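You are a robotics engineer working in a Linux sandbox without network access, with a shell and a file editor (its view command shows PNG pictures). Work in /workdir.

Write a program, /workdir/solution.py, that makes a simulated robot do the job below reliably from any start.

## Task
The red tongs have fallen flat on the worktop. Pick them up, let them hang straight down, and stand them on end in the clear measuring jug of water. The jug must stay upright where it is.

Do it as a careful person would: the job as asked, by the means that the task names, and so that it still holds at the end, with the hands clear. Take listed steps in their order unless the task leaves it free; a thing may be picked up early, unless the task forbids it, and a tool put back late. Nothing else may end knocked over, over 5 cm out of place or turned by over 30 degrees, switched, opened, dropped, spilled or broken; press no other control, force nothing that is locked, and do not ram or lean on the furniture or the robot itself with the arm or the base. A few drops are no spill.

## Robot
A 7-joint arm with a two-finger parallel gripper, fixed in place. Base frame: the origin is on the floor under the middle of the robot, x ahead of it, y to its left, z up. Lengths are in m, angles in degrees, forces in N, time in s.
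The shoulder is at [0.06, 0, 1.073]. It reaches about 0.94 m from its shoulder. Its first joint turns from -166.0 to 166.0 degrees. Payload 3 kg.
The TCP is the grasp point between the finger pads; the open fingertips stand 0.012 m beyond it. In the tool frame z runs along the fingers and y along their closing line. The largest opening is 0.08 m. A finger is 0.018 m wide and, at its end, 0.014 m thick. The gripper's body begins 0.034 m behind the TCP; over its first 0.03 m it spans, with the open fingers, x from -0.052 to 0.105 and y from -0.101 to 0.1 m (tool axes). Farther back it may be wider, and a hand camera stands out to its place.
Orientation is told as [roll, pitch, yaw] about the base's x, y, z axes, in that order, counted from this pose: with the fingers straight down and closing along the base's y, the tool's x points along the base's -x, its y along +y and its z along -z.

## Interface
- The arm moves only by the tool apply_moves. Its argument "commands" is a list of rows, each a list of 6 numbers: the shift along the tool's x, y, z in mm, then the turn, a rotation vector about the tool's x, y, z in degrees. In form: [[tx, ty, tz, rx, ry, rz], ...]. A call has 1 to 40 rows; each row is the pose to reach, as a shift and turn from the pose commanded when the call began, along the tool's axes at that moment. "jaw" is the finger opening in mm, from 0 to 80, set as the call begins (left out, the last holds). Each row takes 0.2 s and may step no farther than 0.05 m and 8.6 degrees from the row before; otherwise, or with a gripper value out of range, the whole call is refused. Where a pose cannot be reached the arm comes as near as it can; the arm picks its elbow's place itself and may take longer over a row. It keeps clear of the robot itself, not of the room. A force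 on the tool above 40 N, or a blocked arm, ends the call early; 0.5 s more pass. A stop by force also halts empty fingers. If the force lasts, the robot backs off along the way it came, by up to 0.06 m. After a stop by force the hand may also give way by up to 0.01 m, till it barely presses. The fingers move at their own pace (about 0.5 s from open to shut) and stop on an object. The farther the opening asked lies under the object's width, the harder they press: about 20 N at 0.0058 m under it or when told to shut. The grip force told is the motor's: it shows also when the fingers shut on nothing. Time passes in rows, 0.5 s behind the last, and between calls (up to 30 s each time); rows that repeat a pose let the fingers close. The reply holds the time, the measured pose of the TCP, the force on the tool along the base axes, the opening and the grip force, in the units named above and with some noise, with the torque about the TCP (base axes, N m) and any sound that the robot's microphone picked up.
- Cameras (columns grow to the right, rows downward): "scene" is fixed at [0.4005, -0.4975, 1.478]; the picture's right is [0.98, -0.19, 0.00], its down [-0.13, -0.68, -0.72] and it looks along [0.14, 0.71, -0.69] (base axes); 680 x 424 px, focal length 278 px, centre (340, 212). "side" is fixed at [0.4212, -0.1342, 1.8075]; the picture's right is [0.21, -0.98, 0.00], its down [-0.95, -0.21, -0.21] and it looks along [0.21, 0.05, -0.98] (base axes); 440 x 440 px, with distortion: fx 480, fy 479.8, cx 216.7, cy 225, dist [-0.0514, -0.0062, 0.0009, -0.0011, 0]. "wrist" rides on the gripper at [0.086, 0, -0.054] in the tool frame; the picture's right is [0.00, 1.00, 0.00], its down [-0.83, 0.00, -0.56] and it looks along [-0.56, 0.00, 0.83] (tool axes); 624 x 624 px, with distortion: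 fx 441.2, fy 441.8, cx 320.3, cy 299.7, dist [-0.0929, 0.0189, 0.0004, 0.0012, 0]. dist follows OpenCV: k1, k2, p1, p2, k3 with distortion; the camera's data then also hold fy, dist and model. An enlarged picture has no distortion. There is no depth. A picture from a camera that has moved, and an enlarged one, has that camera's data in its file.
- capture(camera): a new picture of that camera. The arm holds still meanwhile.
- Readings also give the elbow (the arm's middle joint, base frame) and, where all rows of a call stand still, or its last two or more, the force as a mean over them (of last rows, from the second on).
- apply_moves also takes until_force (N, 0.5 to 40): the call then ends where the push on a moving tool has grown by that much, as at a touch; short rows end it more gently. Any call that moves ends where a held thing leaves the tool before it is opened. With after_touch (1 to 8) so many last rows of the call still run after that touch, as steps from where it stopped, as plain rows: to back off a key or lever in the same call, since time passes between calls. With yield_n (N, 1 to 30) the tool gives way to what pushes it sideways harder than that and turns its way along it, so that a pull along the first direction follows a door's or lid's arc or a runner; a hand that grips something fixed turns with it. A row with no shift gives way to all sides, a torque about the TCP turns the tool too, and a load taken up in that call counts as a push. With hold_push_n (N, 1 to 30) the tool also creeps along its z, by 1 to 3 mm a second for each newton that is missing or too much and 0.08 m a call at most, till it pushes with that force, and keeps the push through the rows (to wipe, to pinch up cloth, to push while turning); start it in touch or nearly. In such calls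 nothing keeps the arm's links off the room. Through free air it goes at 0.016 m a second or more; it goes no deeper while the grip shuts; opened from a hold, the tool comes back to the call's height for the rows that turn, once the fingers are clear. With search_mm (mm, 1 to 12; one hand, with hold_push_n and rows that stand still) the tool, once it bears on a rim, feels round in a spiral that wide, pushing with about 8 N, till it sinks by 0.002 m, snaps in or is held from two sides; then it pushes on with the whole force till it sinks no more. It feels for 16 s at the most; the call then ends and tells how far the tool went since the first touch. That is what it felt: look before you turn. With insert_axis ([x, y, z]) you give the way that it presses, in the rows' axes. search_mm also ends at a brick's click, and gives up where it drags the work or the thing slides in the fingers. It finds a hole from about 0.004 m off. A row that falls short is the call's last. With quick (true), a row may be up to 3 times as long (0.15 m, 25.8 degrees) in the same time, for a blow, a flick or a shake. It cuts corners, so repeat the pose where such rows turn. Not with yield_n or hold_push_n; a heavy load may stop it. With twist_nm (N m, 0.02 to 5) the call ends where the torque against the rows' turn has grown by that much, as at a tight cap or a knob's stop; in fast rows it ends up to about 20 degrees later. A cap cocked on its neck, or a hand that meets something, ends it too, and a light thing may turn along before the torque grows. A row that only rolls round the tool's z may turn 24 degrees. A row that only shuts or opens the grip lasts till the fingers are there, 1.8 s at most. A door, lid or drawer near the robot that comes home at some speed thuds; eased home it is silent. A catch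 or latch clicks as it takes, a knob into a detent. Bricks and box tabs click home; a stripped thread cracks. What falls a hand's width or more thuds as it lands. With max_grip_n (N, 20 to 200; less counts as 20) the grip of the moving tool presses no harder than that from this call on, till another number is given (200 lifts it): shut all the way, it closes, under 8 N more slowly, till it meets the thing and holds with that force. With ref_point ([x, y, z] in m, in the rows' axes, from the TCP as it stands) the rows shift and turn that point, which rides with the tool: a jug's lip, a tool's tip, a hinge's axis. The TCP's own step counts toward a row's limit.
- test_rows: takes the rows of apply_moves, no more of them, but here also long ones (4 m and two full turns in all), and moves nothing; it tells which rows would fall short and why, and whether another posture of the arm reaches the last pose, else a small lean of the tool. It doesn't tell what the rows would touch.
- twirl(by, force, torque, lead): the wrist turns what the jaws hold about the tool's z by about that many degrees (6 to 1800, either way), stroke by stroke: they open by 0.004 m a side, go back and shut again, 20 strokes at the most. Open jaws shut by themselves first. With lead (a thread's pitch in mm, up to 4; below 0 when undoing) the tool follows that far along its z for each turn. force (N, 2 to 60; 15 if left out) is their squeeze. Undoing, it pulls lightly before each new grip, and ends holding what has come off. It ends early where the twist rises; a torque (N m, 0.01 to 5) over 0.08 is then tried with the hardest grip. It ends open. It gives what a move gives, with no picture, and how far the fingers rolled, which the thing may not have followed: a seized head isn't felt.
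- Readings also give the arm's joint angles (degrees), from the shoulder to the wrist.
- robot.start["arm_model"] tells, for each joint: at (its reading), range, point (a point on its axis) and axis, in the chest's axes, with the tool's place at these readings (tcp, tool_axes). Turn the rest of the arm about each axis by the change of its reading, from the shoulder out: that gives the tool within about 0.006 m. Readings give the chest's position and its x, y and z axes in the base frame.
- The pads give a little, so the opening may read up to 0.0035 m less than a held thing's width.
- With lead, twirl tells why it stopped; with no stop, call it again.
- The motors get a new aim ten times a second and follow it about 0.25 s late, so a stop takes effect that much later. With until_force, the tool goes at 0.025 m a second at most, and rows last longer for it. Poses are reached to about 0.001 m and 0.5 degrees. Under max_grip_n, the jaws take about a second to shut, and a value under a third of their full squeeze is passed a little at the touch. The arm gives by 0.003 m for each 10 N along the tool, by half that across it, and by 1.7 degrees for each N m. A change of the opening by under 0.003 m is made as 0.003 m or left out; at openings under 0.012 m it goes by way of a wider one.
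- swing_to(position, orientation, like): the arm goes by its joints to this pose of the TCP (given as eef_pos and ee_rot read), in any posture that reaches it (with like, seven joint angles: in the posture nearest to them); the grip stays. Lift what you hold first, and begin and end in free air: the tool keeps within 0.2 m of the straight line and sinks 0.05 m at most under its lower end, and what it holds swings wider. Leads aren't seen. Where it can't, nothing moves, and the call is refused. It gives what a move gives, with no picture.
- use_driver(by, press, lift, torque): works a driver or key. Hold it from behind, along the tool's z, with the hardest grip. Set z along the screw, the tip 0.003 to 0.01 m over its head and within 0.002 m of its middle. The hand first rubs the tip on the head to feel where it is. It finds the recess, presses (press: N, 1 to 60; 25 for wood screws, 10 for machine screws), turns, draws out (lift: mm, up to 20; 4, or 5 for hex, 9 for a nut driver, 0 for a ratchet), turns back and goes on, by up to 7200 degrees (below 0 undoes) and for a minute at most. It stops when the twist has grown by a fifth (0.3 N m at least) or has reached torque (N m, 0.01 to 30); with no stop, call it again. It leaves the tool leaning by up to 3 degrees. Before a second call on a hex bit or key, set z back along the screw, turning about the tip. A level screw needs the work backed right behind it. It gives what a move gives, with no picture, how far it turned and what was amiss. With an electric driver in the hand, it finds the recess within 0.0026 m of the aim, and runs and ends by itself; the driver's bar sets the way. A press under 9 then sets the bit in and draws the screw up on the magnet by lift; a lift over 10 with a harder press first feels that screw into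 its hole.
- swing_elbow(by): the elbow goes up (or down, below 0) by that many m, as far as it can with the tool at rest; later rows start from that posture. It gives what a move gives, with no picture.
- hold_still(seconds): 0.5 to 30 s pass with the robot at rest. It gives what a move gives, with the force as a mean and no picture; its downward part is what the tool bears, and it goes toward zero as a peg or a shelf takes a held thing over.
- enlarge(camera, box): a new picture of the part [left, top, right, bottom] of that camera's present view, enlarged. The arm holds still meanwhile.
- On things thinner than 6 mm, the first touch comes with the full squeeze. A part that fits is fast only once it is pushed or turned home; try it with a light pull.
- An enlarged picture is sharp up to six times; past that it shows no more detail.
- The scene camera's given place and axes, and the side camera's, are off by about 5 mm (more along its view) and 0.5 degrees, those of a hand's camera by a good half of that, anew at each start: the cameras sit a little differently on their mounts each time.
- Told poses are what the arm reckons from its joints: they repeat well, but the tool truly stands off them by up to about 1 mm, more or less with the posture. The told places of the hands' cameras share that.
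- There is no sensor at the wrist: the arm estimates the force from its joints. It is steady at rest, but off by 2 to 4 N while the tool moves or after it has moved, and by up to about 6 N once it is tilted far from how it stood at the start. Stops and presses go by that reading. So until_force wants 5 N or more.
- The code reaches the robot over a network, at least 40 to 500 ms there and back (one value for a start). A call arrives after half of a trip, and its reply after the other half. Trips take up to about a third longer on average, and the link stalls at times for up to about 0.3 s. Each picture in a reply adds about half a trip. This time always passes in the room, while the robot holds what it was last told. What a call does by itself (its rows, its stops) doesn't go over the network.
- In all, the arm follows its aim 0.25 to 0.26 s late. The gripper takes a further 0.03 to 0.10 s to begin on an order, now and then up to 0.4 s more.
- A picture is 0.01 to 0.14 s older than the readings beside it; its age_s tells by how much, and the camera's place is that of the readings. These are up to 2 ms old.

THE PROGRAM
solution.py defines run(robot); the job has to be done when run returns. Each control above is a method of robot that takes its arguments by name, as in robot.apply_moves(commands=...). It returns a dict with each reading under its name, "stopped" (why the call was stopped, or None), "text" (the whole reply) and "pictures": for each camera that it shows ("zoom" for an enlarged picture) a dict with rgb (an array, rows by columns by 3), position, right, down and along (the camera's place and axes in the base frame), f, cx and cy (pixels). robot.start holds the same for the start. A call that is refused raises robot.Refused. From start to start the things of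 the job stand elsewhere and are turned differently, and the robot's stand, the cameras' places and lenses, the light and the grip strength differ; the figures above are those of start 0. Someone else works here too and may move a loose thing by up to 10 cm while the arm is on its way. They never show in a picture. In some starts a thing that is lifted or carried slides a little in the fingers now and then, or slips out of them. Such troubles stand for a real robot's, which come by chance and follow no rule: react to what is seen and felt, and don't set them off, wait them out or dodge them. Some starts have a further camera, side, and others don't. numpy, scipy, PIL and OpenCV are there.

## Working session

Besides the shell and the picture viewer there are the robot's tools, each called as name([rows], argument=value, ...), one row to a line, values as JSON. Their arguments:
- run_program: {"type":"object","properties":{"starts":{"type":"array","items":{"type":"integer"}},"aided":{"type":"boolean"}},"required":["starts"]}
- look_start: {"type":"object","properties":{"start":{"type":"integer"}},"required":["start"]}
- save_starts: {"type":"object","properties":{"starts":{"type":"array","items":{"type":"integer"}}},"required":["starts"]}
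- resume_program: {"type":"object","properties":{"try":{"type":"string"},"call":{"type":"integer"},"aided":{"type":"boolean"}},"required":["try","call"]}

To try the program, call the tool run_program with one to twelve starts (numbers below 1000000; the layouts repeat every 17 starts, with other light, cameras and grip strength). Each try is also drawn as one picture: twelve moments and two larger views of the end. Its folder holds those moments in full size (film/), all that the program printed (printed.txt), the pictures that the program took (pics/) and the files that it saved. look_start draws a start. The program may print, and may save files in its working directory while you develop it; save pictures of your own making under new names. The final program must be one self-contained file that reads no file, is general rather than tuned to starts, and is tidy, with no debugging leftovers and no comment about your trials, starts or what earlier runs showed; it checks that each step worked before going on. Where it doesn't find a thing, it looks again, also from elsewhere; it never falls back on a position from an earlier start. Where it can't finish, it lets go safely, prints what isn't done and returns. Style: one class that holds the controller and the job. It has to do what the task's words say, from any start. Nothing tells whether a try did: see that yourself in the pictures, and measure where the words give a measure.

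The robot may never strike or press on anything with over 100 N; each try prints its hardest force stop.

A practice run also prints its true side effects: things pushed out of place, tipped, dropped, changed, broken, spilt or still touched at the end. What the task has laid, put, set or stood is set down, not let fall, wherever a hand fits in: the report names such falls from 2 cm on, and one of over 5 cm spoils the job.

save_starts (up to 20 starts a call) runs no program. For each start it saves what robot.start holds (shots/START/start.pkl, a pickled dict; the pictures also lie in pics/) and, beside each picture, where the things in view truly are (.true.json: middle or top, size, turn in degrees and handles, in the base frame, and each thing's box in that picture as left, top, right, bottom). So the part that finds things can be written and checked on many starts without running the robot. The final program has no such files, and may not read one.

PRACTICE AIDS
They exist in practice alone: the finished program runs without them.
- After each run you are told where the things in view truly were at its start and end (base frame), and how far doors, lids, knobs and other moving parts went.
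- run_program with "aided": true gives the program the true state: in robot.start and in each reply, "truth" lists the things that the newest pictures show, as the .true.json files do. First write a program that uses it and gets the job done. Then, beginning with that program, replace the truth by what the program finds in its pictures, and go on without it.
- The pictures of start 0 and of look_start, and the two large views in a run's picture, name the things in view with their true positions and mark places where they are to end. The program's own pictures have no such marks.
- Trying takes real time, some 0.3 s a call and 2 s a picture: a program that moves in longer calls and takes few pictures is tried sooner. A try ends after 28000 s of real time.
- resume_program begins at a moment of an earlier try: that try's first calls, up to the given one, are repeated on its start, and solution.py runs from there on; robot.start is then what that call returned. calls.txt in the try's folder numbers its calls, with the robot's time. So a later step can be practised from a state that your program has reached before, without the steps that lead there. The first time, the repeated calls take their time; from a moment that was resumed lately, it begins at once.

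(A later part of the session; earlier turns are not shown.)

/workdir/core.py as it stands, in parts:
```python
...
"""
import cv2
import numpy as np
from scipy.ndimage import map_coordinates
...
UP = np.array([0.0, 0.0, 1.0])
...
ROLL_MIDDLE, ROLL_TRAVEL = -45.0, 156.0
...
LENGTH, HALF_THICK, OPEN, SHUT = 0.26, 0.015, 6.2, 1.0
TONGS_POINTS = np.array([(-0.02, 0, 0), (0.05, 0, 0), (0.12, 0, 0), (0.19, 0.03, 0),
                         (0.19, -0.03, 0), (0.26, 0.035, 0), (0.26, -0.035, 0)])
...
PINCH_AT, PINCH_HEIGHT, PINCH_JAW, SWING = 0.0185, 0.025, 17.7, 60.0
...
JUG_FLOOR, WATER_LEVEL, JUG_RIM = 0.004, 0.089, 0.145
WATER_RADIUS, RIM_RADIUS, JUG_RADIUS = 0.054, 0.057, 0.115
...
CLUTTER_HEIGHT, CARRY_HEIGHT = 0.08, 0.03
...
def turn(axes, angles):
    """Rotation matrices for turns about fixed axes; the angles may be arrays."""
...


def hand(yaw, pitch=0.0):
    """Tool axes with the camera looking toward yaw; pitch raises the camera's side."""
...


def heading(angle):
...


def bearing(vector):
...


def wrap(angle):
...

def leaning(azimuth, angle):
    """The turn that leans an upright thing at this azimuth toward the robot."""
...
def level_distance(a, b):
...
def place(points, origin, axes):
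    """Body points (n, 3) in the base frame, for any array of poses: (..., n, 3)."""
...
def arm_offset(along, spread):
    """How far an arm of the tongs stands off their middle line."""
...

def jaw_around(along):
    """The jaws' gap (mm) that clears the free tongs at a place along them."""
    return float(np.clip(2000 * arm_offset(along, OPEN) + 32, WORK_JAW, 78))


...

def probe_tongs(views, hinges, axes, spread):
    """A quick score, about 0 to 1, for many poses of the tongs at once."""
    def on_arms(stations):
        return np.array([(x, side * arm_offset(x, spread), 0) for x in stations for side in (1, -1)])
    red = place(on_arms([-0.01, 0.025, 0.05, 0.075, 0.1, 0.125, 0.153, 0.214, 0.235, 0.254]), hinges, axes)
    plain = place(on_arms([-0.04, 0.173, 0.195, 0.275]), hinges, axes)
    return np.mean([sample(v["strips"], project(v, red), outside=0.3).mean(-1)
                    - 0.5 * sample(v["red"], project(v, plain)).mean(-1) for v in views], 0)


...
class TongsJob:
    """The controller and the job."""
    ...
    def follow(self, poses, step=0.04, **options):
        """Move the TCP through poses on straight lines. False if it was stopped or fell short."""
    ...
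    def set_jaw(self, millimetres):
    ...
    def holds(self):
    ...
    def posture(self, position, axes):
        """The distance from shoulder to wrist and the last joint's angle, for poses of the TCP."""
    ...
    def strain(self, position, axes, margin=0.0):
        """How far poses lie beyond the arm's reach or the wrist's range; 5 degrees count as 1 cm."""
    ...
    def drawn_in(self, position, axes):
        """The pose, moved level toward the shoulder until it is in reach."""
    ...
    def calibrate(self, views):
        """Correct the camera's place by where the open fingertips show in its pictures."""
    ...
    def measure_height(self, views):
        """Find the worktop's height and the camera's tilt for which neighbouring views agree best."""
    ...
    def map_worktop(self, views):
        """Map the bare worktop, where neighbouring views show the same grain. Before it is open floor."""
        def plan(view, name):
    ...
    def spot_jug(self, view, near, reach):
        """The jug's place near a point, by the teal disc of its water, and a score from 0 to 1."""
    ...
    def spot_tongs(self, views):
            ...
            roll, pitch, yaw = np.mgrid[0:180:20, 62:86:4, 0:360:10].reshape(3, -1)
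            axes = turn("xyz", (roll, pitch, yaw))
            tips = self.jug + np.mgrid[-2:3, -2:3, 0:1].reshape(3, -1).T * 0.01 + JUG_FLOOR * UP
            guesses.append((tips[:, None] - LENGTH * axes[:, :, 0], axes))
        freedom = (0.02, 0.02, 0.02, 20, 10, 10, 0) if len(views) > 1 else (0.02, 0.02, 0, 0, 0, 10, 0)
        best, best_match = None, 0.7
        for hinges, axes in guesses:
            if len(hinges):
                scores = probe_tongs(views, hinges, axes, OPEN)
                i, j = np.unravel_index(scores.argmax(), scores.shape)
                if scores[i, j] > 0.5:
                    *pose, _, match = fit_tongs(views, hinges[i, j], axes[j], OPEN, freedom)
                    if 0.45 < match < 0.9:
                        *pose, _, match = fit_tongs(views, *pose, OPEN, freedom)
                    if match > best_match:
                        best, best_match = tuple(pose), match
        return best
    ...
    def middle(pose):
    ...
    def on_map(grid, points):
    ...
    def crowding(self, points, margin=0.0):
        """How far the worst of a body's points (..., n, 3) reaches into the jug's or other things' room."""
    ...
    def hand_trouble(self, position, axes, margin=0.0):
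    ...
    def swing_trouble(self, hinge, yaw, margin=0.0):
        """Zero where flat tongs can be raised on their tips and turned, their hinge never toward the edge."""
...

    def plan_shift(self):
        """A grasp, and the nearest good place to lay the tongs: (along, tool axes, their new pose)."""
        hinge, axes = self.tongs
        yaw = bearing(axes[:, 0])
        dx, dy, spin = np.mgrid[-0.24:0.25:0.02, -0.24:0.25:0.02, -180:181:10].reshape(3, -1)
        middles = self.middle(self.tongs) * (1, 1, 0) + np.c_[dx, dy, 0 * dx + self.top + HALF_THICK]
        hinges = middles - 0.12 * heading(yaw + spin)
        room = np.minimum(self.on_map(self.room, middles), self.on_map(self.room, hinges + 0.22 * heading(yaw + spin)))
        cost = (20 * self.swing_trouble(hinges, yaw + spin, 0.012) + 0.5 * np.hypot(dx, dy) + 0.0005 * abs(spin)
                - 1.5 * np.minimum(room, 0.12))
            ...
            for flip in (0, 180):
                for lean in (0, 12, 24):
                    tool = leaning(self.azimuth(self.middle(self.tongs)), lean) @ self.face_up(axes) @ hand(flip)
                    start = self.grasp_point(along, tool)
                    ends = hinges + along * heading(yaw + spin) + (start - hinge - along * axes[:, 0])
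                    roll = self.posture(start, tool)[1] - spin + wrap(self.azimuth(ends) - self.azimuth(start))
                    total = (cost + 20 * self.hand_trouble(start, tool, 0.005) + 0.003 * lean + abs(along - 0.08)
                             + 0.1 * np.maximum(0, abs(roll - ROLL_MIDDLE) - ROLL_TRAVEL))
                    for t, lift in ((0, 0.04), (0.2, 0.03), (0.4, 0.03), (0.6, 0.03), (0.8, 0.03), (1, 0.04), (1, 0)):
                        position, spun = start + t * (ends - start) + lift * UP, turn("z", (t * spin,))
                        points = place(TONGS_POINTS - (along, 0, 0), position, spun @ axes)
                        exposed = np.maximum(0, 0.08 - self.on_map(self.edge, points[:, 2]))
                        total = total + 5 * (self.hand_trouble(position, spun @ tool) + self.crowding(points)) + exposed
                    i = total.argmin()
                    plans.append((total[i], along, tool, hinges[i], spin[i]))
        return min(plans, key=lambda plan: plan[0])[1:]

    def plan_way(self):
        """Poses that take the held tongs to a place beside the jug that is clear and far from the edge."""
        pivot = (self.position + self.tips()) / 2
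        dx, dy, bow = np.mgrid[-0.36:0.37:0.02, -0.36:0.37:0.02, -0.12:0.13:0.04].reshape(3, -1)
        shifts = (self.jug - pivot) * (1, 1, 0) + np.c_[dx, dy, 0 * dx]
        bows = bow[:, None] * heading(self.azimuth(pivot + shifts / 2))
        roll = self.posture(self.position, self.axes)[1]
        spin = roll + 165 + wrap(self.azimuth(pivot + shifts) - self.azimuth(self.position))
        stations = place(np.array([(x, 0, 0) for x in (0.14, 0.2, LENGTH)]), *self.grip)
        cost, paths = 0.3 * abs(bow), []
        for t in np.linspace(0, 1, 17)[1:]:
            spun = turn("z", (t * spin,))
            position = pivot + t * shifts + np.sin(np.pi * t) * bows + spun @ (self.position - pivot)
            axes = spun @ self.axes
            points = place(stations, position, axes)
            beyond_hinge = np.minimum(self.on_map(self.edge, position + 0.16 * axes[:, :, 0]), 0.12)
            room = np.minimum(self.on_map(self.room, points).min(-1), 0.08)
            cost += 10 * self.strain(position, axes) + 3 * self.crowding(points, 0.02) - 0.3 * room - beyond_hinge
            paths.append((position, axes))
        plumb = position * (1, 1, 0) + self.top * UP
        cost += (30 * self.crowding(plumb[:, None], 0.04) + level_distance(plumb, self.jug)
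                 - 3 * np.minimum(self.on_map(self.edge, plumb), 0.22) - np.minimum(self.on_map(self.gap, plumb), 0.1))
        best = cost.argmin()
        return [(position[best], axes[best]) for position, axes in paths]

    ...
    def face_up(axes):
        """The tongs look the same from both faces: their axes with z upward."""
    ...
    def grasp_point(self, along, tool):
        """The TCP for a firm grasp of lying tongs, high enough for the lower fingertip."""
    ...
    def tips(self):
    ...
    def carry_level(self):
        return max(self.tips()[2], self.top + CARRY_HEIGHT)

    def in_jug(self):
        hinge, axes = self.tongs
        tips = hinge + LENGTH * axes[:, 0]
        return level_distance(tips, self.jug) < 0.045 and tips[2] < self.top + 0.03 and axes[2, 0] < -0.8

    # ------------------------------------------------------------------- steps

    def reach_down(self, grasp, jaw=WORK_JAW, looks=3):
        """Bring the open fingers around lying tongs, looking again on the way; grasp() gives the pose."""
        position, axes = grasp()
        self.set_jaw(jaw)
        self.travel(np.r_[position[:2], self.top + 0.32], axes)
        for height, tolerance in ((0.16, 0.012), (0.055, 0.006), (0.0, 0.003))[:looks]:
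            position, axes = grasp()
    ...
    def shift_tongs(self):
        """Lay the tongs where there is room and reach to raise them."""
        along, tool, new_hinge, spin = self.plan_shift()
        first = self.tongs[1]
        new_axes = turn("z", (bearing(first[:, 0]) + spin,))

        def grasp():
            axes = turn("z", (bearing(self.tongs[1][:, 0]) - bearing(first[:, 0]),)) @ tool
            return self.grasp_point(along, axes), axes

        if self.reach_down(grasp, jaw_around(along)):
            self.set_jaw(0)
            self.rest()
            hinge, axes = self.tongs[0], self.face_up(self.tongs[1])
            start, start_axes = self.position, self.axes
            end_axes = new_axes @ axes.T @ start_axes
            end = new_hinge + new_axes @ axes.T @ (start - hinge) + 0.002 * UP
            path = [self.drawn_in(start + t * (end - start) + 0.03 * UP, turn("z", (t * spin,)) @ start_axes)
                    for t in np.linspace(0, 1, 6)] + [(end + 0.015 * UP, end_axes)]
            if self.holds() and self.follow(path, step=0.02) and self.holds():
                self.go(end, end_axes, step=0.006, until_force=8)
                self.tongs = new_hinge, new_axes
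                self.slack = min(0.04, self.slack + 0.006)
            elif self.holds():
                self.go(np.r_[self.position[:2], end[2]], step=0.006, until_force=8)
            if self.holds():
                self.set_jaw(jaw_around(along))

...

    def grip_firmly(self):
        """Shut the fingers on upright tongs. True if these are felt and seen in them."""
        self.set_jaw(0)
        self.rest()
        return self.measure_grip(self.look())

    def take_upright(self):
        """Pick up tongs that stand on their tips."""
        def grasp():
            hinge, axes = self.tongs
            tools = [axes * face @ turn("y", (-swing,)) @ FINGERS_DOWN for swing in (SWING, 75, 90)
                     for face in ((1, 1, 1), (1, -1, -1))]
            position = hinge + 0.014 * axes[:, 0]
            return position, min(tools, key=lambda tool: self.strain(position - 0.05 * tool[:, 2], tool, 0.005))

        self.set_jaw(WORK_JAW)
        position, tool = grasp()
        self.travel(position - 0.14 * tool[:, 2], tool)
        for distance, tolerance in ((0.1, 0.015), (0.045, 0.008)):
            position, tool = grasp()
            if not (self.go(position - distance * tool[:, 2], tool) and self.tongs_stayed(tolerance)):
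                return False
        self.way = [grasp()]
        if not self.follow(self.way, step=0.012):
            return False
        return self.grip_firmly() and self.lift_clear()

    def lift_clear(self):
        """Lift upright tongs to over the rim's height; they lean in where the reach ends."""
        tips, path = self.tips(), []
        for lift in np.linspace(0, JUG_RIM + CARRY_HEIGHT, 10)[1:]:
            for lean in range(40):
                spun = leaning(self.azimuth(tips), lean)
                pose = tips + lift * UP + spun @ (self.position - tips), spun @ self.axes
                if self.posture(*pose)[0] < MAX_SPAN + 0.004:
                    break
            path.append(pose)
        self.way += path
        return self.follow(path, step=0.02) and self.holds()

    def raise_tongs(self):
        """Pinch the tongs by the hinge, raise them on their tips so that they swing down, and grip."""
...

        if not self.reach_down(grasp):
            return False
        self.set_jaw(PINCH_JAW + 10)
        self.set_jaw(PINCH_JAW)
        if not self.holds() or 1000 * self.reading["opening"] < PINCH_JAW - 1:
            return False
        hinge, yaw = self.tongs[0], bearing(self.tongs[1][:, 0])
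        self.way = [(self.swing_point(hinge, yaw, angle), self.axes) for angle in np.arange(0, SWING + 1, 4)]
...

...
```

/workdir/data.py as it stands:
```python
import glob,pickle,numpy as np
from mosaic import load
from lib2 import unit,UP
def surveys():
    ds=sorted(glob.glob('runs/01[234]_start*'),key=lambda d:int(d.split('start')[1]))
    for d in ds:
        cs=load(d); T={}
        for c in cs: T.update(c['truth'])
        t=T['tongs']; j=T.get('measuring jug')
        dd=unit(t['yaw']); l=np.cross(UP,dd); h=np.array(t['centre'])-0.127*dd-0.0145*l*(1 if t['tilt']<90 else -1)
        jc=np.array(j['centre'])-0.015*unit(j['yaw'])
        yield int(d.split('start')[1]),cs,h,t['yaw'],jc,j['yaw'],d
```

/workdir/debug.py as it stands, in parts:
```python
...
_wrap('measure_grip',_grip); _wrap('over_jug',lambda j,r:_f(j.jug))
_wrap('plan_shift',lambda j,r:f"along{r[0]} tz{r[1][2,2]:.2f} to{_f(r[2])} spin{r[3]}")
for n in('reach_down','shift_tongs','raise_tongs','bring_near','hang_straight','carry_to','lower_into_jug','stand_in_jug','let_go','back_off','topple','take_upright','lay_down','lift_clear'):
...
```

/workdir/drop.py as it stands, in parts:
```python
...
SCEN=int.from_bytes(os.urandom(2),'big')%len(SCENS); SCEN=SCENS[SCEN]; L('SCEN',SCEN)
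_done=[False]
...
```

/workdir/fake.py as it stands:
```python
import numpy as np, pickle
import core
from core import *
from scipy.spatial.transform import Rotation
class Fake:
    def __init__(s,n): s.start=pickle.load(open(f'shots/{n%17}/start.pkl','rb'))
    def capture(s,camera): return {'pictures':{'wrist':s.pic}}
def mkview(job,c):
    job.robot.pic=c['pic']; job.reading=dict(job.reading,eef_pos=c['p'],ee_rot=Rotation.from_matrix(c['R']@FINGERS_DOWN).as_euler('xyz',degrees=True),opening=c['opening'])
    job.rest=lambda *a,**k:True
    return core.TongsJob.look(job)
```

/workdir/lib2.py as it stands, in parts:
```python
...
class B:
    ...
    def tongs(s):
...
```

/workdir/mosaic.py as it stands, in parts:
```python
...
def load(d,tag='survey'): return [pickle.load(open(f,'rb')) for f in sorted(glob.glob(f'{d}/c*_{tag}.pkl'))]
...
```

View /workdir/v/b.png

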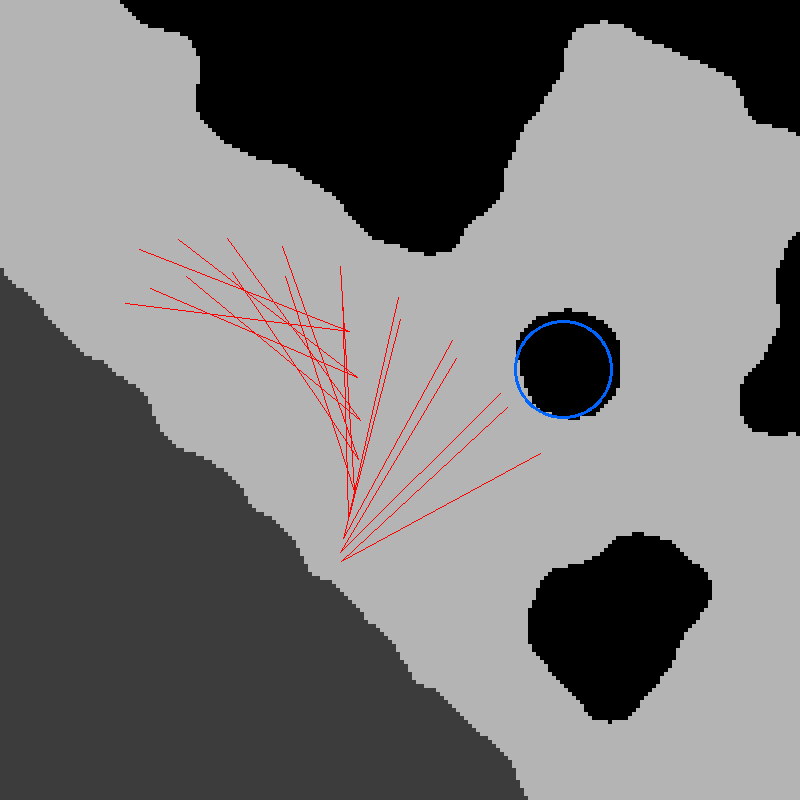

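```bash
cd /workdir; python - <<'E'
s=open('core.py').read()
def rep(a,b):
    global s
    assert s.count(a)==1,(s.count(a),a)
    s=s.replace(a,b)
rep('''    def plan_shift(self):
        """A grasp, and the nearest good place to lay the tongs: (along, tool axes, their new pose)."""''','''    def shift_path(self, start, end, spin):
        """Places and turns of the hand that shifts the lying tongs; it draws them off the jug first."""
        points = place(TONGS_POINTS, *self.tongs)
        nearest = points[level_distance(points, self.jug).argmin()] - self.jug
        away = max(0.0, JUG_RADIUS + 0.015 - np.hypot(*nearest[:2])) * heading(bearing(nearest))
        return [(start + away + t * (end - start - away) + CARRY_HEIGHT * UP, turn("z", (t * spin,)))
                for t in np.linspace(0, 1, 11)]

    def plan_shift(self):
        """A grasp, and the nearest good place to lay the tongs: (along, tool axes, new hinge, turn)."""''')
a=s.index('                    for t, lift in ((0, 0.04)'); b=s.index('                    i = total.argmin()')
s=s[:a]+'''                    for position, spun in self.shift_path(start, ends, spin):
                        points = place(TONGS_POINTS - (along, 0, 0), position, spun @ axes)
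                        exposed = np.maximum(0, 0.08 - self.on_map(self.edge, points[:, 2]))
                        total = total + 4 * self.hand_trouble(position, spun @ tool) + 6 * self.crowding(points) + 0.6 * exposed
                    total = total + 5 * self.hand_trouble(ends, spun @ tool)
'''+s[b:]
rep('''            path = [self.drawn_in(start + t * (end - start) + 0.03 * UP, turn("z", (t * spin,)) @ start_axes)
                    for t in np.linspace(0, 1, 6)] + [(end + 0.015 * UP, end_axes)]
''','''            path = [self.drawn_in(position, spun @ start_axes) for position, spun in self.shift_path(start, end, spin)]
            path = [(start + 0.008 * UP, start_axes), *path, (end + 0.015 * UP, end_axes)]
''')
# light pinch for upright tongs
rep('''    def grip_firmly(self):''','''    def pinch(self):
        """Close the fingers lightly, so that the tongs can swing between them."""
        self.set_jaw(PINCH_JAW + 10)
        self.set_jaw(PINCH_JAW)
        return self.holds() and 1000 * self.reading["opening"] > PINCH_JAW - 1

    def grip_firmly(self):''')
rep('''        if not self.reach_down(grasp):
            return False
        self.set_jaw(PINCH_JAW + 10)
        self.set_jaw(PINCH_JAW)
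        if not self.holds() or 1000 * self.reading["opening"] < PINCH_JAW - 1:
            return False
''','''        if not (self.reach_down(grasp) and self.pinch()):
            return False
''')
rep('''            position = hinge + 0.014 * axes[:, 0]''','''            position = hinge + 0.016 * axes[:, 0]''')
rep('''        if not self.follow(self.way, step=0.012):
            return False
        return self.grip_firmly() and self.lift_clear()
''','''        return self.follow(self.way, step=0.012) and self.pinch() and self.lift_clear() and self.grip_firmly()
''')
rep('''        tips, path = self.tips(), []
''','''        tips, path = self.tongs[0] + LENGTH * self.tongs[1][:, 0], []
''')
a=s.index('    def in_jug(self):'); b=s.index('    # ------------------------------------------------------------------- steps')
s=s[:a]+'''    def in_jug(self):
        """True if both arms go down inside the rim to the jug's floor."""
        arms = place(on_arms((0.12, LENGTH)), *self.tongs)
        return level_distance(arms, self.jug).max() < RIM_RADIUS + 0.009 and arms[:, 2].min() < self.top + 0.03

'''+s[b:]
rep('''def probe_tongs(views, hinges, axes, spread):
    """A quick score, about 0 to 1, for many poses of the tongs at once."""
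    def on_arms(stations):
        return np.array([(x, side * arm_offset(x, spread), 0) for x in stations for side in (1, -1)])
''','''def probe_tongs(views, hinges, axes):
    """A quick score, about 0 to 1, for many poses of the free tongs at once."""
''')
rep('''probe_tongs(views, hinges, axes, OPEN)''','''probe_tongs(views, hinges, axes)''')
rep('''def jaw_around(along):''','''def on_arms(stations):
    """Points on both arms of the free tongs."""
    return np.array([(x, side * arm_offset(x, OPEN), 0) for x in stations for side in (1, -1)])


def jaw_around(along):''')
open('core.py','w').write(s)
E
python t10.py | head -1
cat > t11.py <<'E'
from data import *
from fake import *
import time,sys,os
if not os.path.exists('maps.pkl'):
    M=[]
    for n,cs,h,yaw,jc,jy,d in surveys():
        job=TongsJob(Fake(n)); vs=[mkview(job,c) for c in cs][::-1]
        job.calibrate(vs); job.measure_height(vs); job.map_worktop(vs)
        job.jug,sc=max((job.spot_jug(v,v['eye'],0.35) for v in vs),key=lambda f:f[1])
        M.append((n,job.top,job.room,job.edge,job.gap,job.jug,h,yaw,jy))
    pickle.dump(M,open('maps.pkl','wb'))
rng=np.random.default_rng(int(sys.argv[1])); mode=sys.argv[2]; N=int(sys.argv[3])
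DT=np.array([(x,s*arm_offset(max(x,0),OPEN),0) for x in np.linspace(-.02,.26,15) for s in(1,-1)])
DH=np.array([(x,y,-.034) for x in(-.035,0,.035) for y in np.linspace(-.1,.1,9)]+[(.07,0,-.034),(.1,.025,-.034),(.1,-.025,-.034)])
cnt=[];bad=0;tot=0
for n,top,room,edge,gap,jug,h,yaw,jy in pickle.load(open('maps.pkl','rb')):
    job=TongsJob(Fake(n)); job.top,job.room,job.edge,job.gap,job.jug=top,room,edge,gap,jug
    def jd(P):
        P=P[P[:,2]<top+0.15]
        if not len(P): return 1
        q=(P-jug)[:,:2]; u=heading(jy)[:2]; t=np.clip(q@u,0,0.10)
        return min((np.hypot(*q.T)-0.06).min(),(np.linalg.norm(q-t[:,None]*u,axis=1)-0.012).min())
    k=0
    while k<N:
        if mode=='near': y=yaw+rng.uniform(-30,30); m=h+0.12*heading(yaw)+rng.uniform(0.03,0.1)*heading(rng.uniform(0,360))
        else: y=rng.uniform(0,360); m=jug+rng.uniform(0.1,0.32)*heading(rng.uniform(0,360))
        hh=m-0.12*heading(y); hh[2]=top+.015; A=turn('z',(y,)); P=place(DT,hh,A)
        if jd(P)<0.005 or job.on_map(gap,P).min()<-0.005 or job.on_map(edge,m[None])[0]<0.03 or level_distance(m,job.shoulder)>0.85: continue
        k+=1; tot+=1; job.tongs=hh,A; job.slack=0; log=[]; worst=[1,1,0]
        for it in range(8):
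            if job.swing_trouble(job.tongs[0],bearing(job.tongs[1][:,0]))<=0.002+job.slack: break
            along,tool,nh,spin=job.plan_shift(); h0,A0=job.tongs; st=job.grasp_point(along,tool); A1=turn('z',(spin,))@A0
            en=nh+A1@A0.T@(st-h0); path=[(st,np.eye(3))]+job.shift_path(st,en,spin)+[(en,turn('z',(spin,)))]
            worst[0]=min(worst[0],min(jd(place(DT+A0.T@(h0-st),p,R@A0)) for p,R in path[1:]))
            worst[1]=min(worst[1],min(jd(place(DH,p,R@tool)) for p,R in path))
            worst[2]=max(worst[2],job.strain(st,tool))
            job.tongs=nh,A1; job.slack=min(.04,job.slack+.006); log.append((along,int(spin)))
        cnt.append(it)
        if worst[0]<0.005 or worst[1]<0.003 or it>2 or worst[2]>0.012: bad+=1; print(n,f'dj {level_distance(m,jug):.2f} r {level_distance(m,job.shoulder):.2f} clear0 {jd(P):.3f} tongs {worst[0]:.3f} hand {worst[1]:.3f} strain {worst[2]:.3f}',log)
print(mode,bad,'/',tot,np.bincount(cnt))
E
python t11.py 0 near 0 >/dev/null 2>&1; (python t11.py 0 near 6 > /tmp/a.txt 2>&1 & python t11.py 1 drop 6 > /tmp/b.txt 2>&1; wait); cat /tmp/a.txt /tmp/b.txt
```

```text
0.11 (array([0.46693315, 0.22121511, 0.91444229]), np.float64(100.0)) 1.460801124572754
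near 0 / 102 [ 6 96]
0 dj 0.16 r 0.77 clear0 0.078 tongs 0.075 hand -0.005 strain 0.000 [(0.11, -70), (0.05, -10), (0.05, 0), (0.05, 0), (0.05, 0), (0.05, 0), (0.05, 0), (0.05, 0)]
0 dj 0.16 r 0.72 clear0 0.060 tongs 0.039 hand 0.044 strain 0.000 [(0.05, 20), (0.05, 10), (0.05, -10), (0.05, 10), (0.05, -10), (0.05, 10), (0.05, -10), (0.05, 10)]
0 dj 0.14 r 0.55 clear0 0.056 tongs 0.057 hand -0.000 strain 0.000 [(0.14, 50)]
2 dj 0.14 r 0.64 clear0 0.020 tongs 0.059 hand 0.072 strain 0.000 [(0.05, 60), (0.08, 10), (0.08, 0), (0.08, 0), (0.08, 0), (0.08, 0), (0.08, 0), (0.08, 0)]
2 dj 0.10 r 0.74 clear0 0.015 tongs 0.064 hand -0.002 strain 0.000 [(0.05, 10)]
2 dj 0.17 r 0.82 clear0 0.061 tongs -0.009 hand -0.003 strain 0.000 [(0.14, -170)]
3 dj 0.11 r 0.75 clear0 0.032 tongs 0.057 hand -0.012 strain 0.000 [(0.05, 180)]
4 dj 0.11 r 0.74 clear0 0.016 tongs 0.057 hand -0.006 strain 0.000 [(0.14, 90)]
4 dj 0.21 r 0.56 clear0 0.006 tongs 0.050 hand 0.021 strain 0.000 [(0.14, -90), (0.08, 10), (0.05, 0), (0.05, 0), (0.05, 0), (0.05, 0), (0.05, 0), (0.05, 0)]
7 dj 0.14 r 0.81 clear0 0.036 tongs 0.010 hand -0.011 strain 0.000 [(0.05, 50), (0.11, 40), (0.08, 0), (0.05, 0), (0.05, 0), (0.05, 0), (0.05, 0), (0.05, 0)]
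7 dj 0.12 r 0.85 clear0 0.040 tongs 0.022 hand -0.028 strain 0.000 [(0.05, 30), (0.11, 40), (0.05, 10), (0.05, 0), (0.05, 0), (0.05, 0), (0.05, 0), (0.05, 0)]
9 dj 0.16 r 0.83 clear0 0.074 tongs 0.056 hand -0.006 strain 0.000 [(0.14, -40)]
9 dj 0.23 r 0.64 clear0 0.037 tongs 0.037 hand 0.073 strain 0.000 [(0.11, -120), (0.08, 0), (0.08, 0), (0.08, 0), (0.08, 0), (0.08, 0), (0.08, 0), (0.08, 0)]
9 dj 0.16 r 0.67 clear0 0.054 tongs 0.054 hand -0.009 strain 0.000 [(0.08, -80), (0.08, 0), (0.08, 0), (0.08, 0), (0.08, 0), (0.08, 0), (0.08, 0), (0.08, 0)]
10 dj 0.11 r 0.73 clear0 0.014 tongs 0.035 hand -0.058 strain 0.000 [(0.08, 40), (0.08, 80)]
10 dj 0.12 r 0.78 clear0 0.037 tongs 0.055 hand -0.016 strain 0.000 [(0.14, -150), (0.05, 60)]
11 dj 0.13 r 0.67 clear0 0.050 tongs 0.048 hand -0.024 strain 0.000 [(0.05, 60), (0.08, 20)]
11 dj 0.15 r 0.60 clear0 0.013 tongs 0.060 hand 0.035 strain 0.000 [(0.14, -130), (0.14, 0), (0.14, 0), (0.14, 0), (0.14, 0), (0.14, 0), (0.14, 0)]
12 dj 0.11 r 0.76 clear0 0.028 tongs 0.048 hand -0.023 strain 0.000 [(0.14, -60)]
12 dj 0.20 r 0.70 clear0 0.048 tongs 0.020 hand 0.069 strain 0.000 [(0.05, -30), (0.08, 10), (0.08, 0), (0.08, 0), (0.08, 0), (0.08, 0), (0.08, 0), (0.08, 0)]
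13 dj 0.15 r 0.54 clear0 0.020 tongs 0.020 hand -0.011 strain 0.000 [(0.11, -60)]
15 dj 0.13 r 0.74 clear0 0.006 tongs 0.009 hand -0.035 strain 0.000 [(0.14, 20)]
drop 22 / 102 [ 0 81 11  0  0  0  0 10]
```

```bash
cd /workdir; python - <<'E'
s=open('core.py').read()
def rep(a,b):
    global s
    assert s.count(a)==1,(s.count(a),a)
    s=s.replace(a,b)
a=s.index('    def shift_path'); b=s.index('    def plan_way')
s=s[:a]+'''    def shift_path(self, start, end, spin, lift):
        """Places and turns of the hand that shifts the lying tongs; it draws them off the jug first."""
        points = place(TONGS_POINTS, *self.tongs)
        nearest = points[level_distance(points, self.jug).argmin()] - self.jug
        away = max(0.0, JUG_RADIUS + 0.015 - np.hypot(*nearest[:2])) * heading(bearing(nearest))
        stages = [(0, 0.015)] + [(t, lift) for t in np.linspace(0, 1, 11)] + [(1, 0.015)]
        return [(start + away + t * (end - start - away) + height * UP, turn("z", (t * spin,))) for t, height in stages]

    def good_places(self):
        """Places where the tongs could be raised well, as turns, hinges and costs."""
        yaw = bearing(self.tongs[1][:, 0])
        dx, dy, spin = np.mgrid[-0.4:0.41:0.02, -0.4:0.41:0.02, -180:181:10].reshape(3, -1)
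        middles = self.middle(self.tongs) * (1, 1, 0) + np.c_[dx, dy, 0 * dx + self.top + HALF_THICK]
        hinges = middles - 0.12 * heading(yaw + spin)
        room = np.minimum(self.on_map(self.room, middles), self.on_map(self.room, hinges + 0.22 * heading(yaw + spin)))
        cost = (20 * self.swing_trouble(hinges, yaw + spin, 0.012) + 0.5 * np.hypot(dx, dy) + 0.0005 * abs(spin)
                - 1.5 * np.minimum(room, 0.12))
        best = np.argsort(cost)[:2000]
        return spin[best], hinges[best], cost[best]

    def plan_shift(self):
        """The best way to lay the tongs in a good place: (along, tool axes, new hinge, turn, lift)."""
        hinge, axes = self.tongs
        spin, hinges, place_cost = self.good_places()
        grasps = []
        for along, flip, lean in product(np.arange(0.02, 0.18, 0.03), (0, 180), (0, 12, 24)):
            for azimuth in [self.azimuth(self.middle(self.tongs)), bearing(self.jug - hinge)][:1 + (lean > 0)]:
                tool = leaning(azimuth, lean) @ self.face_up(axes) @ hand(flip)
                trouble = self.hand_trouble(self.grasp_point(along, tool), tool, 0.005)
                grasps.append((25 * trouble + 0.003 * lean + 30 * (along - 0.08) ** 2, along, tool))
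        grasps.sort(key=lambda grasp: grasp[0])
        plans = []
        for (grasp_cost, along, tool), lift in product(grasps[:16], (CARRY_HEIGHT, JUG_RIM + CARRY_HEIGHT)):
            start = self.grasp_point(along, tool)
            ends = hinges + turn("z", (spin,)) @ (start - hinge)
            roll = self.posture(start, tool)[1] - spin + wrap(self.azimuth(ends) - self.azimuth(start))
            cost = place_cost + grasp_cost + 4 * lift + 0.1 * np.maximum(0, abs(roll - ROLL_MIDDLE) - ROLL_TRAVEL)
            for position, spun in self.shift_path(start, ends, spin, lift):
                points = place(TONGS_POINTS - (along, 0, 0), position, spun @ axes)
                exposed = np.maximum(0, 0.08 - self.on_map(self.edge, points[:, 2]))
                cost = cost + 4 * self.hand_trouble(position, spun @ tool) + 6 * self.crowding(points) + 0.6 * exposed
            i = cost.argmin()
            plans.append((cost[i], along, tool, hinges[i], spin[i], lift))
        return min(plans, key=lambda plan: plan[0])[1:]

'''+s[b:]
rep('import cv2\n','from itertools import product\n\nimport cv2\n')
rep('''        along, tool, new_hinge, spin = self.plan_shift()''','''        along, tool, new_hinge, spin, lift = self.plan_shift()''')
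rep('''            path = [self.drawn_in(position, spun @ start_axes) for position, spun in self.shift_path(start, end, spin)]
            path = [(start + 0.008 * UP, start_axes), *path, (end + 0.015 * UP, end_axes)]
''','''            path = [self.drawn_in(p, spun @ start_axes) for p, spun in self.shift_path(start, end, spin, lift)[:-1]]
            path.append((end + 0.015 * UP, end_axes))
''')
open('core.py','w').write(s)
t=open('t11.py').read()
t=t.replace('along,tool,nh,spin=job.plan_shift()','along,tool,nh,spin,lift=job.plan_shift()').replace('shift_path(st,en,spin)','shift_path(st,en,spin,lift)').replace('log.append((along,int(spin)))','log.append((round(float(along),2),int(spin),lift,int(round(np.degrees(np.arccos(min(1,-tool[2,2])))))))')
t=t.replace("        cnt.append(it)","        cnt.append(it); AL+=log[:1]").replace("cnt=[];","cnt=[];AL=[];")+"\nfrom collections import Counter\nprint([sorted(Counter(a[i] for a in AL).items()) for i in (0,2,3)])\n"
open('t11.py','w').write(t)
E
python t10.py 2>&1| head -1;  (python t11.py 0 near 6 > /tmp/a.txt 2>&1 & python t11.py 1 drop 6 > /tmp/b.txt 2>&1; wait); cat /tmp/a.txt /tmp/b.txt
```

```text
0.11000000000000001 (array([0.46693315, 0.22121511, 0.91444229]), np.float64(100.0), 0.03) 1.8904087543487549
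near 0 / 102 [ 6 96]
[[(0.05, 2), (0.08, 84), (0.11, 9), (0.14, 1)], [(0.03, 96)], [(0, 83), (12, 6), (24, 7)]]
0 dj 0.16 r 0.77 clear0 0.078 tongs 0.078 hand -0.004 strain 0.000 [(0.02, -30, 0.175, 24)]
7 dj 0.12 r 0.85 clear0 0.040 tongs 0.051 hand -0.012 strain 0.000 [(0.02, 90, 0.175, 24)]
9 dj 0.16 r 0.83 clear0 0.074 tongs 0.074 hand -0.009 strain 0.000 [(0.11, -10, 0.175, 24)]
15 dj 0.13 r 0.74 clear0 0.006 tongs 0.009 hand -0.013 strain 0.000 [(0.02, 40, 0.175, 12)]
drop 4 / 102 [ 0 98  4]
[[(0.02, 23), (0.05, 6), (0.08, 33), (0.11, 17), (0.14, 3), (0.17, 20)], [(0.03, 72), (0.175, 30)], [(0, 40), (12, 15), (24, 47)]]
```

```bash
cd /workdir; cat >> drop.py <<'E'
_gp=TongsJob.good_places
def _gp2(j):
    if SCEN=='near' and not _done[0]:
        rng=np.random.default_rng(); n=60
        spin=rng.uniform(-170,170,n); yaw=bearing(j.tongs[1][:,0])+spin
        m=j.jug+rng.uniform(0.12,0.19,n)[:,None]*heading(rng.uniform(0,360,n))+HALF_THICK*UP; h=m-0.12*heading(yaw)
        P=place(TONGS_POINTS,h,turn('z',(yaw,)))
        c=100*np.maximum(0,0.01-j.on_map(j.room,P).min(-1))+100*np.maximum(0,0.1-level_distance(P,j.jug).min(-1))+10*level_distance(m,j.jug)
        return spin,h,c
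    return _gp(j)
TongsJob.good_places=_gp2
_st=TongsJob.shift_tongs
def _st2(j):
    s=j.slack; _st(j)
    if SCEN=='near' and j.slack>s: _done[0]=True
TongsJob.shift_tongs=_st2
E
sed -i 's/spin{r\[3\]}"/spin{r[3]:.0f} lift{r[4]}"/' debug.py
(cat core.py debug.py; echo "SCENS=['near','near','near','rim','out']"; cat drop.py) > solution.py
```

```text
(no output)
```

run_program(starts=[168,169,170,171,172,173,174,175,176,177,178,179], aided=true)

```text
start 168: the program ran to its end; ended at 406 s after 279 calls; force stops 0; side effects: none; picture: runs/033_start168/film.png
truly, at the start (base frame, m): tongs middle [0.704, 0.28, 0.915], turned -86.0 degrees; measuring jug middle [0.653, -0.275, 0.972], turned -15.0 degrees
truly, at the end (base frame, m): tongs middle [0.634, -0.28, 1.039], turned -126.0 degrees; measuring jug middle [0.654, -0.275, 0.972], turned -14.0 degrees
truly, parts that move: kitchen scale tare button slides from 0 (shut) to 2 (open) mm: -0 at the start, -0 to -0 on the way, -0 at the end
Done: the tongs stand in the jug.

start 169: the program ran to its end; ended at 314 s after 190 calls; force stops 1, the hardest at 57 N; side effects: none; picture: runs/033_start169/film.png
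truly, at the start (base frame, m): tongs middle [0.621, 0.422, 0.915], turned -87.0 degrees; measuring jug middle [0.686, 0.149, 0.972], turned 75.0 degrees
truly, at the end (base frame, m): tongs middle [0.679, 0.09, 1.039], turned -88.0 degrees; measuring jug middle [0.68, 0.124, 0.972], turned 68.0 degrees
truly, parts that move: kitchen scale tare button slides from 0 (shut) to 2 (open) mm: -0 at the start, -0 to -0 on the way, -0 at the end; left middle cupboard door turns from 0 (shut) to 108 (open) degrees: 0 at the start, 0 to 0 on the way, 0 at the end
Done: the tongs stand in the jug.

start 170: the program ran to its end; ended at 273 s after 156 calls; force stops 0; side effects: none; picture: runs/033_start170/film.png
truly, at the start (base frame, m): tongs middle [0.751, 0.059, 0.915], turned 71.0 degrees; measuring jug middle [0.632, -0.286, 0.972], turned 5.0 degrees
truly, at the end (base frame, m): tongs middle [0.608, -0.294, 1.039], turned -119.0 degrees; measuring jug middle [0.631, -0.286, 0.972], turned 5.0 degrees
truly, parts that move: kitchen scale tare button slides from 0 (shut) to 2 (open) mm: -0 at the start, -0 to -0 on the way, -0 at the end
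Done: the tongs stand in the jug.

start 171: the program ran to its end; ended at 259 s after 142 calls; force stops 0; side effects: none; picture: runs/033_start171/film.png
truly, at the start (base frame, m): tongs middle [0.158, 0.72, 0.915], turned -45.0 degrees; measuring jug top [0.611, 0.477, 0.904], turned 26.0 degrees
truly, at the end (base frame, m): tongs middle [0.621, 0.472, 1.039], turned -64.0 degrees; measuring jug middle [0.625, 0.483, 0.972], turned 26.0 degrees; sunflower oil bottle middle [0.849, 0.481, 1.036], turned -25.0 degrees; kitchen scale middle [0.679, 0.226, 0.909], turned -41.0 degrees; kitchen scale tare button middle [0.664, 0.125, 0.919], slid to -0.0 (shut 0.0, open 0.002)
truly, parts that move: kitchen scale tare button slides from 0 (shut) to 2 (open) mm: -0 at the start, -0 to -0 on the way, -0 at the end; dial turns from 0 (shut) to 355 (open) degrees: 0 at the start, 0 to 0 on the way, 0 at the end
Done: the tongs stand in the jug.

start 172: the program ran to its end; ended at 239 s after 140 calls; force stops 0; side effects: none; picture: runs/033_start172/film.png
truly, at the start (base frame, m): tongs middle [0.642, 0.253, 0.915], turned -45.0 degrees; measuring jug top [0.698, -0.157, 0.904], turned 154.0 degrees; measuring jug middle [0.685, -0.151, 0.972], turned 154.0 degrees
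truly, at the end (base frame, m): tongs middle [0.69, -0.169, 1.039], turned -90.0 degrees; measuring jug middle [0.686, -0.149, 0.972], turned 155.0 degrees
truly, parts that move: kitchen scale tare button slides from 0 (shut) to 2 (open) mm: -0 at the start, -0 to -0 on the way, -0 at the end; right middle cupboard door turns from 0 (shut) to 108 (open) degrees: 0 at the start, 0 to 0 on the way, 0 at the end
Done: the tongs stand in the jug.

start 173: the program ran to its end; ended at 389 s after 235 calls; force stops 1, the hardest at 52 N; side effects: pepper bowl was pushed out of place; stock cube was pushed out of place; picture: runs/033_start173/film.png
truly, at the start (base frame, m): tongs middle [0.757, 0.138, 0.915], turned 91.0 degrees; measuring jug middle [0.698, -0.152, 0.972], turned -125.0 degrees
truly, at the end (base frame, m): tongs middle [0.697, -0.123, 1.039], turned 69.0 degrees; measuring jug middle [0.698, -0.151, 0.972], turned -126.0 degrees
truly, parts that move: kitchen scale tare button slides from 0 (shut) to 2 (open) mm: -0 at the start, -0 to -0 on the way, -0 at the end; right middle cupboard door turns from 0 (shut) to 108 (open) degrees: 0 at the start, 0 to 0 on the way, 0 at the end
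Done: the tongs stand in the jug.

start 174: the program ran to its end; ended at 286 s after 175 calls; force stops 0; side effects: none; picture: runs/033_start174/film.png
truly, at the start (base frame, m): tongs middle [0.686, 0.156, 0.915], turned -146.0 degrees; measuring jug top [0.771, -0.166, 0.904], turned -112.0 degrees; measuring jug middle [0.765, -0.18, 0.972], turned -112.0 degrees
truly, at the end (base frame, m): tongs middle [0.766, -0.177, 1.039], turned -99.0 degrees; measuring jug top [0.771, -0.166, 0.904], turned -112.0 degrees; measuring jug middle [0.765, -0.18, 0.972], turned -112.0 degrees
truly, parts that move: kitchen scale tare button slides from 0 (shut) to 2 (open) mm: -0 at the start, -0 to -0 on the way, -0 at the end
Done: the tongs stand in the jug.

start 175: the program ran to its end; ended at 286 s after 160 calls; force stops 0; side effects: none; picture: runs/033_start175/film.png
truly, at the start (base frame, m): tongs middle [0.023, 0.67, 0.915], turned -33.0 degrees; measuring jug middle [0.493, 0.547, 0.972], turned 175.0 degrees; kitchen scale middle [0.608, 0.297, 0.909], turned -41.0 degrees; kitchen scale tare button middle [0.593, 0.196, 0.919], slid to -0.0 (shut 0.0, open 0.002)
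truly, at the end (base frame, m): tongs middle [0.509, 0.529, 1.039], turned -22.0 degrees; measuring jug middle [0.491, 0.552, 0.972], turned 171.0 degrees; kitchen scale middle [0.608, 0.297, 0.909], turned -41.0 degrees; sunflower oil bottle middle [0.778, 0.552, 1.036], turned -25.0 degrees; kitchen scale tare button middle [0.593, 0.196, 0.919], slid to -0.0 (shut 0.0, open 0.002)
truly, parts that move: kitchen scale tare button slides from 0 (shut) to 2 (open) mm: -0 at the start, -0 to -0 on the way, -0 at the end; dial turns from 0 (shut) to 355 (open) degrees: 0 at the start, 0 to 0 on the way, 0 at the end
Done: the tongs stand in the jug.

start 176: the program ran to its end; ended at 204 s after 133 calls; force stops 0; side effects: none; picture: runs/033_start176/film.png
truly, at the start (base frame, m): tongs middle [0.726, 0.074, 0.915], turned -156.0 degrees; measuring jug middle [0.731, -0.24, 0.972], turned -162.0 degrees
truly, at the end (base frame, m): tongs middle [0.747, -0.249, 1.039], turned -106.0 degrees; measuring jug middle [0.731, -0.24, 0.972], turned -162.0 degrees
truly, parts that move: top pan unit pan drawer slides from 0 (shut) to 475 (open) mm: 0 at the start, 0 to 0 on the way, 0 at the end; right middle cupboard door turns from 0 (shut) to 108 (open) degrees: 0 at the start, 0 to 0 on the way, 0 at the end; kitchen scale tare button slides from 0 (shut) to 2 (open) mm: -0 at the start, -0 to -0 on the way, -0 at the end
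Done: the tongs stand in the jug.

start 177: the program ran to its end; ended at 227 s after 143 calls; force stops 0; side effects: none; picture: runs/033_start177/film.png
truly, at the start (base frame, m): tongs middle [0.725, 0.27, 0.915], turned -89.0 degrees; measuring jug middle [0.747, -0.288, 0.972], turned -124.0 degrees
truly, at the end (base frame, m): tongs middle [0.755, -0.259, 1.039], turned 68.0 degrees; measuring jug middle [0.747, -0.288, 0.972], turned -124.0 degrees
truly, parts that move: kitchen scale tare button slides from 0 (shut) to 2 (open) mm: -0 at the start, -0 to -0 on the way, -0 at the end
Done: the tongs stand in the jug.

start 178: the program ran to its end; ended at 318 s after 193 calls; force stops 0; side effects: none; picture: runs/033_start178/film.png
truly, at the start (base frame, m): tongs middle [0.717, 0.23, 0.915], turned -177.0 degrees
truly, at the end (base frame, m): tongs middle [0.896, -0.255, 1.039], turned 81.0 degrees; measuring jug middle [0.891, -0.253, 0.972], turned 83.0 degrees; pepper bowl middle [0.987, 0.042, 0.937], turned -90.0 degrees
truly, parts that move: right middle cupboard door turns from 0 (shut) to 108 (open) degrees: 0 at the start, 0 to 0 on the way, 0 at the end; top pan unit pan drawer slides from 0 (shut) to 475 (open) mm: 0 at the start, 0 to 0 on the way, 0 at the end; kitchen scale tare button slides from 0 (shut) to 2 (open) mm: -0 at the start, -0 to -0 on the way, -0 at the end
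Done: the tongs stand in the jug.

start 179: the program ran to its end; ended at 218 s after 142 calls; force stops 0; side effects: none; picture: runs/033_start179/film.png
truly, at the start (base frame, m): tongs middle [0.796, 0.29, 0.915], turned -75.0 degrees
truly, at the end (base frame, m): tongs middle [0.774, -0.129, 1.039], turned -111.0 degrees; measuring jug middle [0.777, -0.131, 0.972], turned -79.0 degrees
truly, parts that move: kitchen scale tare button slides from 0 (shut) to 2 (open) mm: -0 at the start, -0 to -0 on the way, -0 at the end
Done: the tongs stand in the jug.
```

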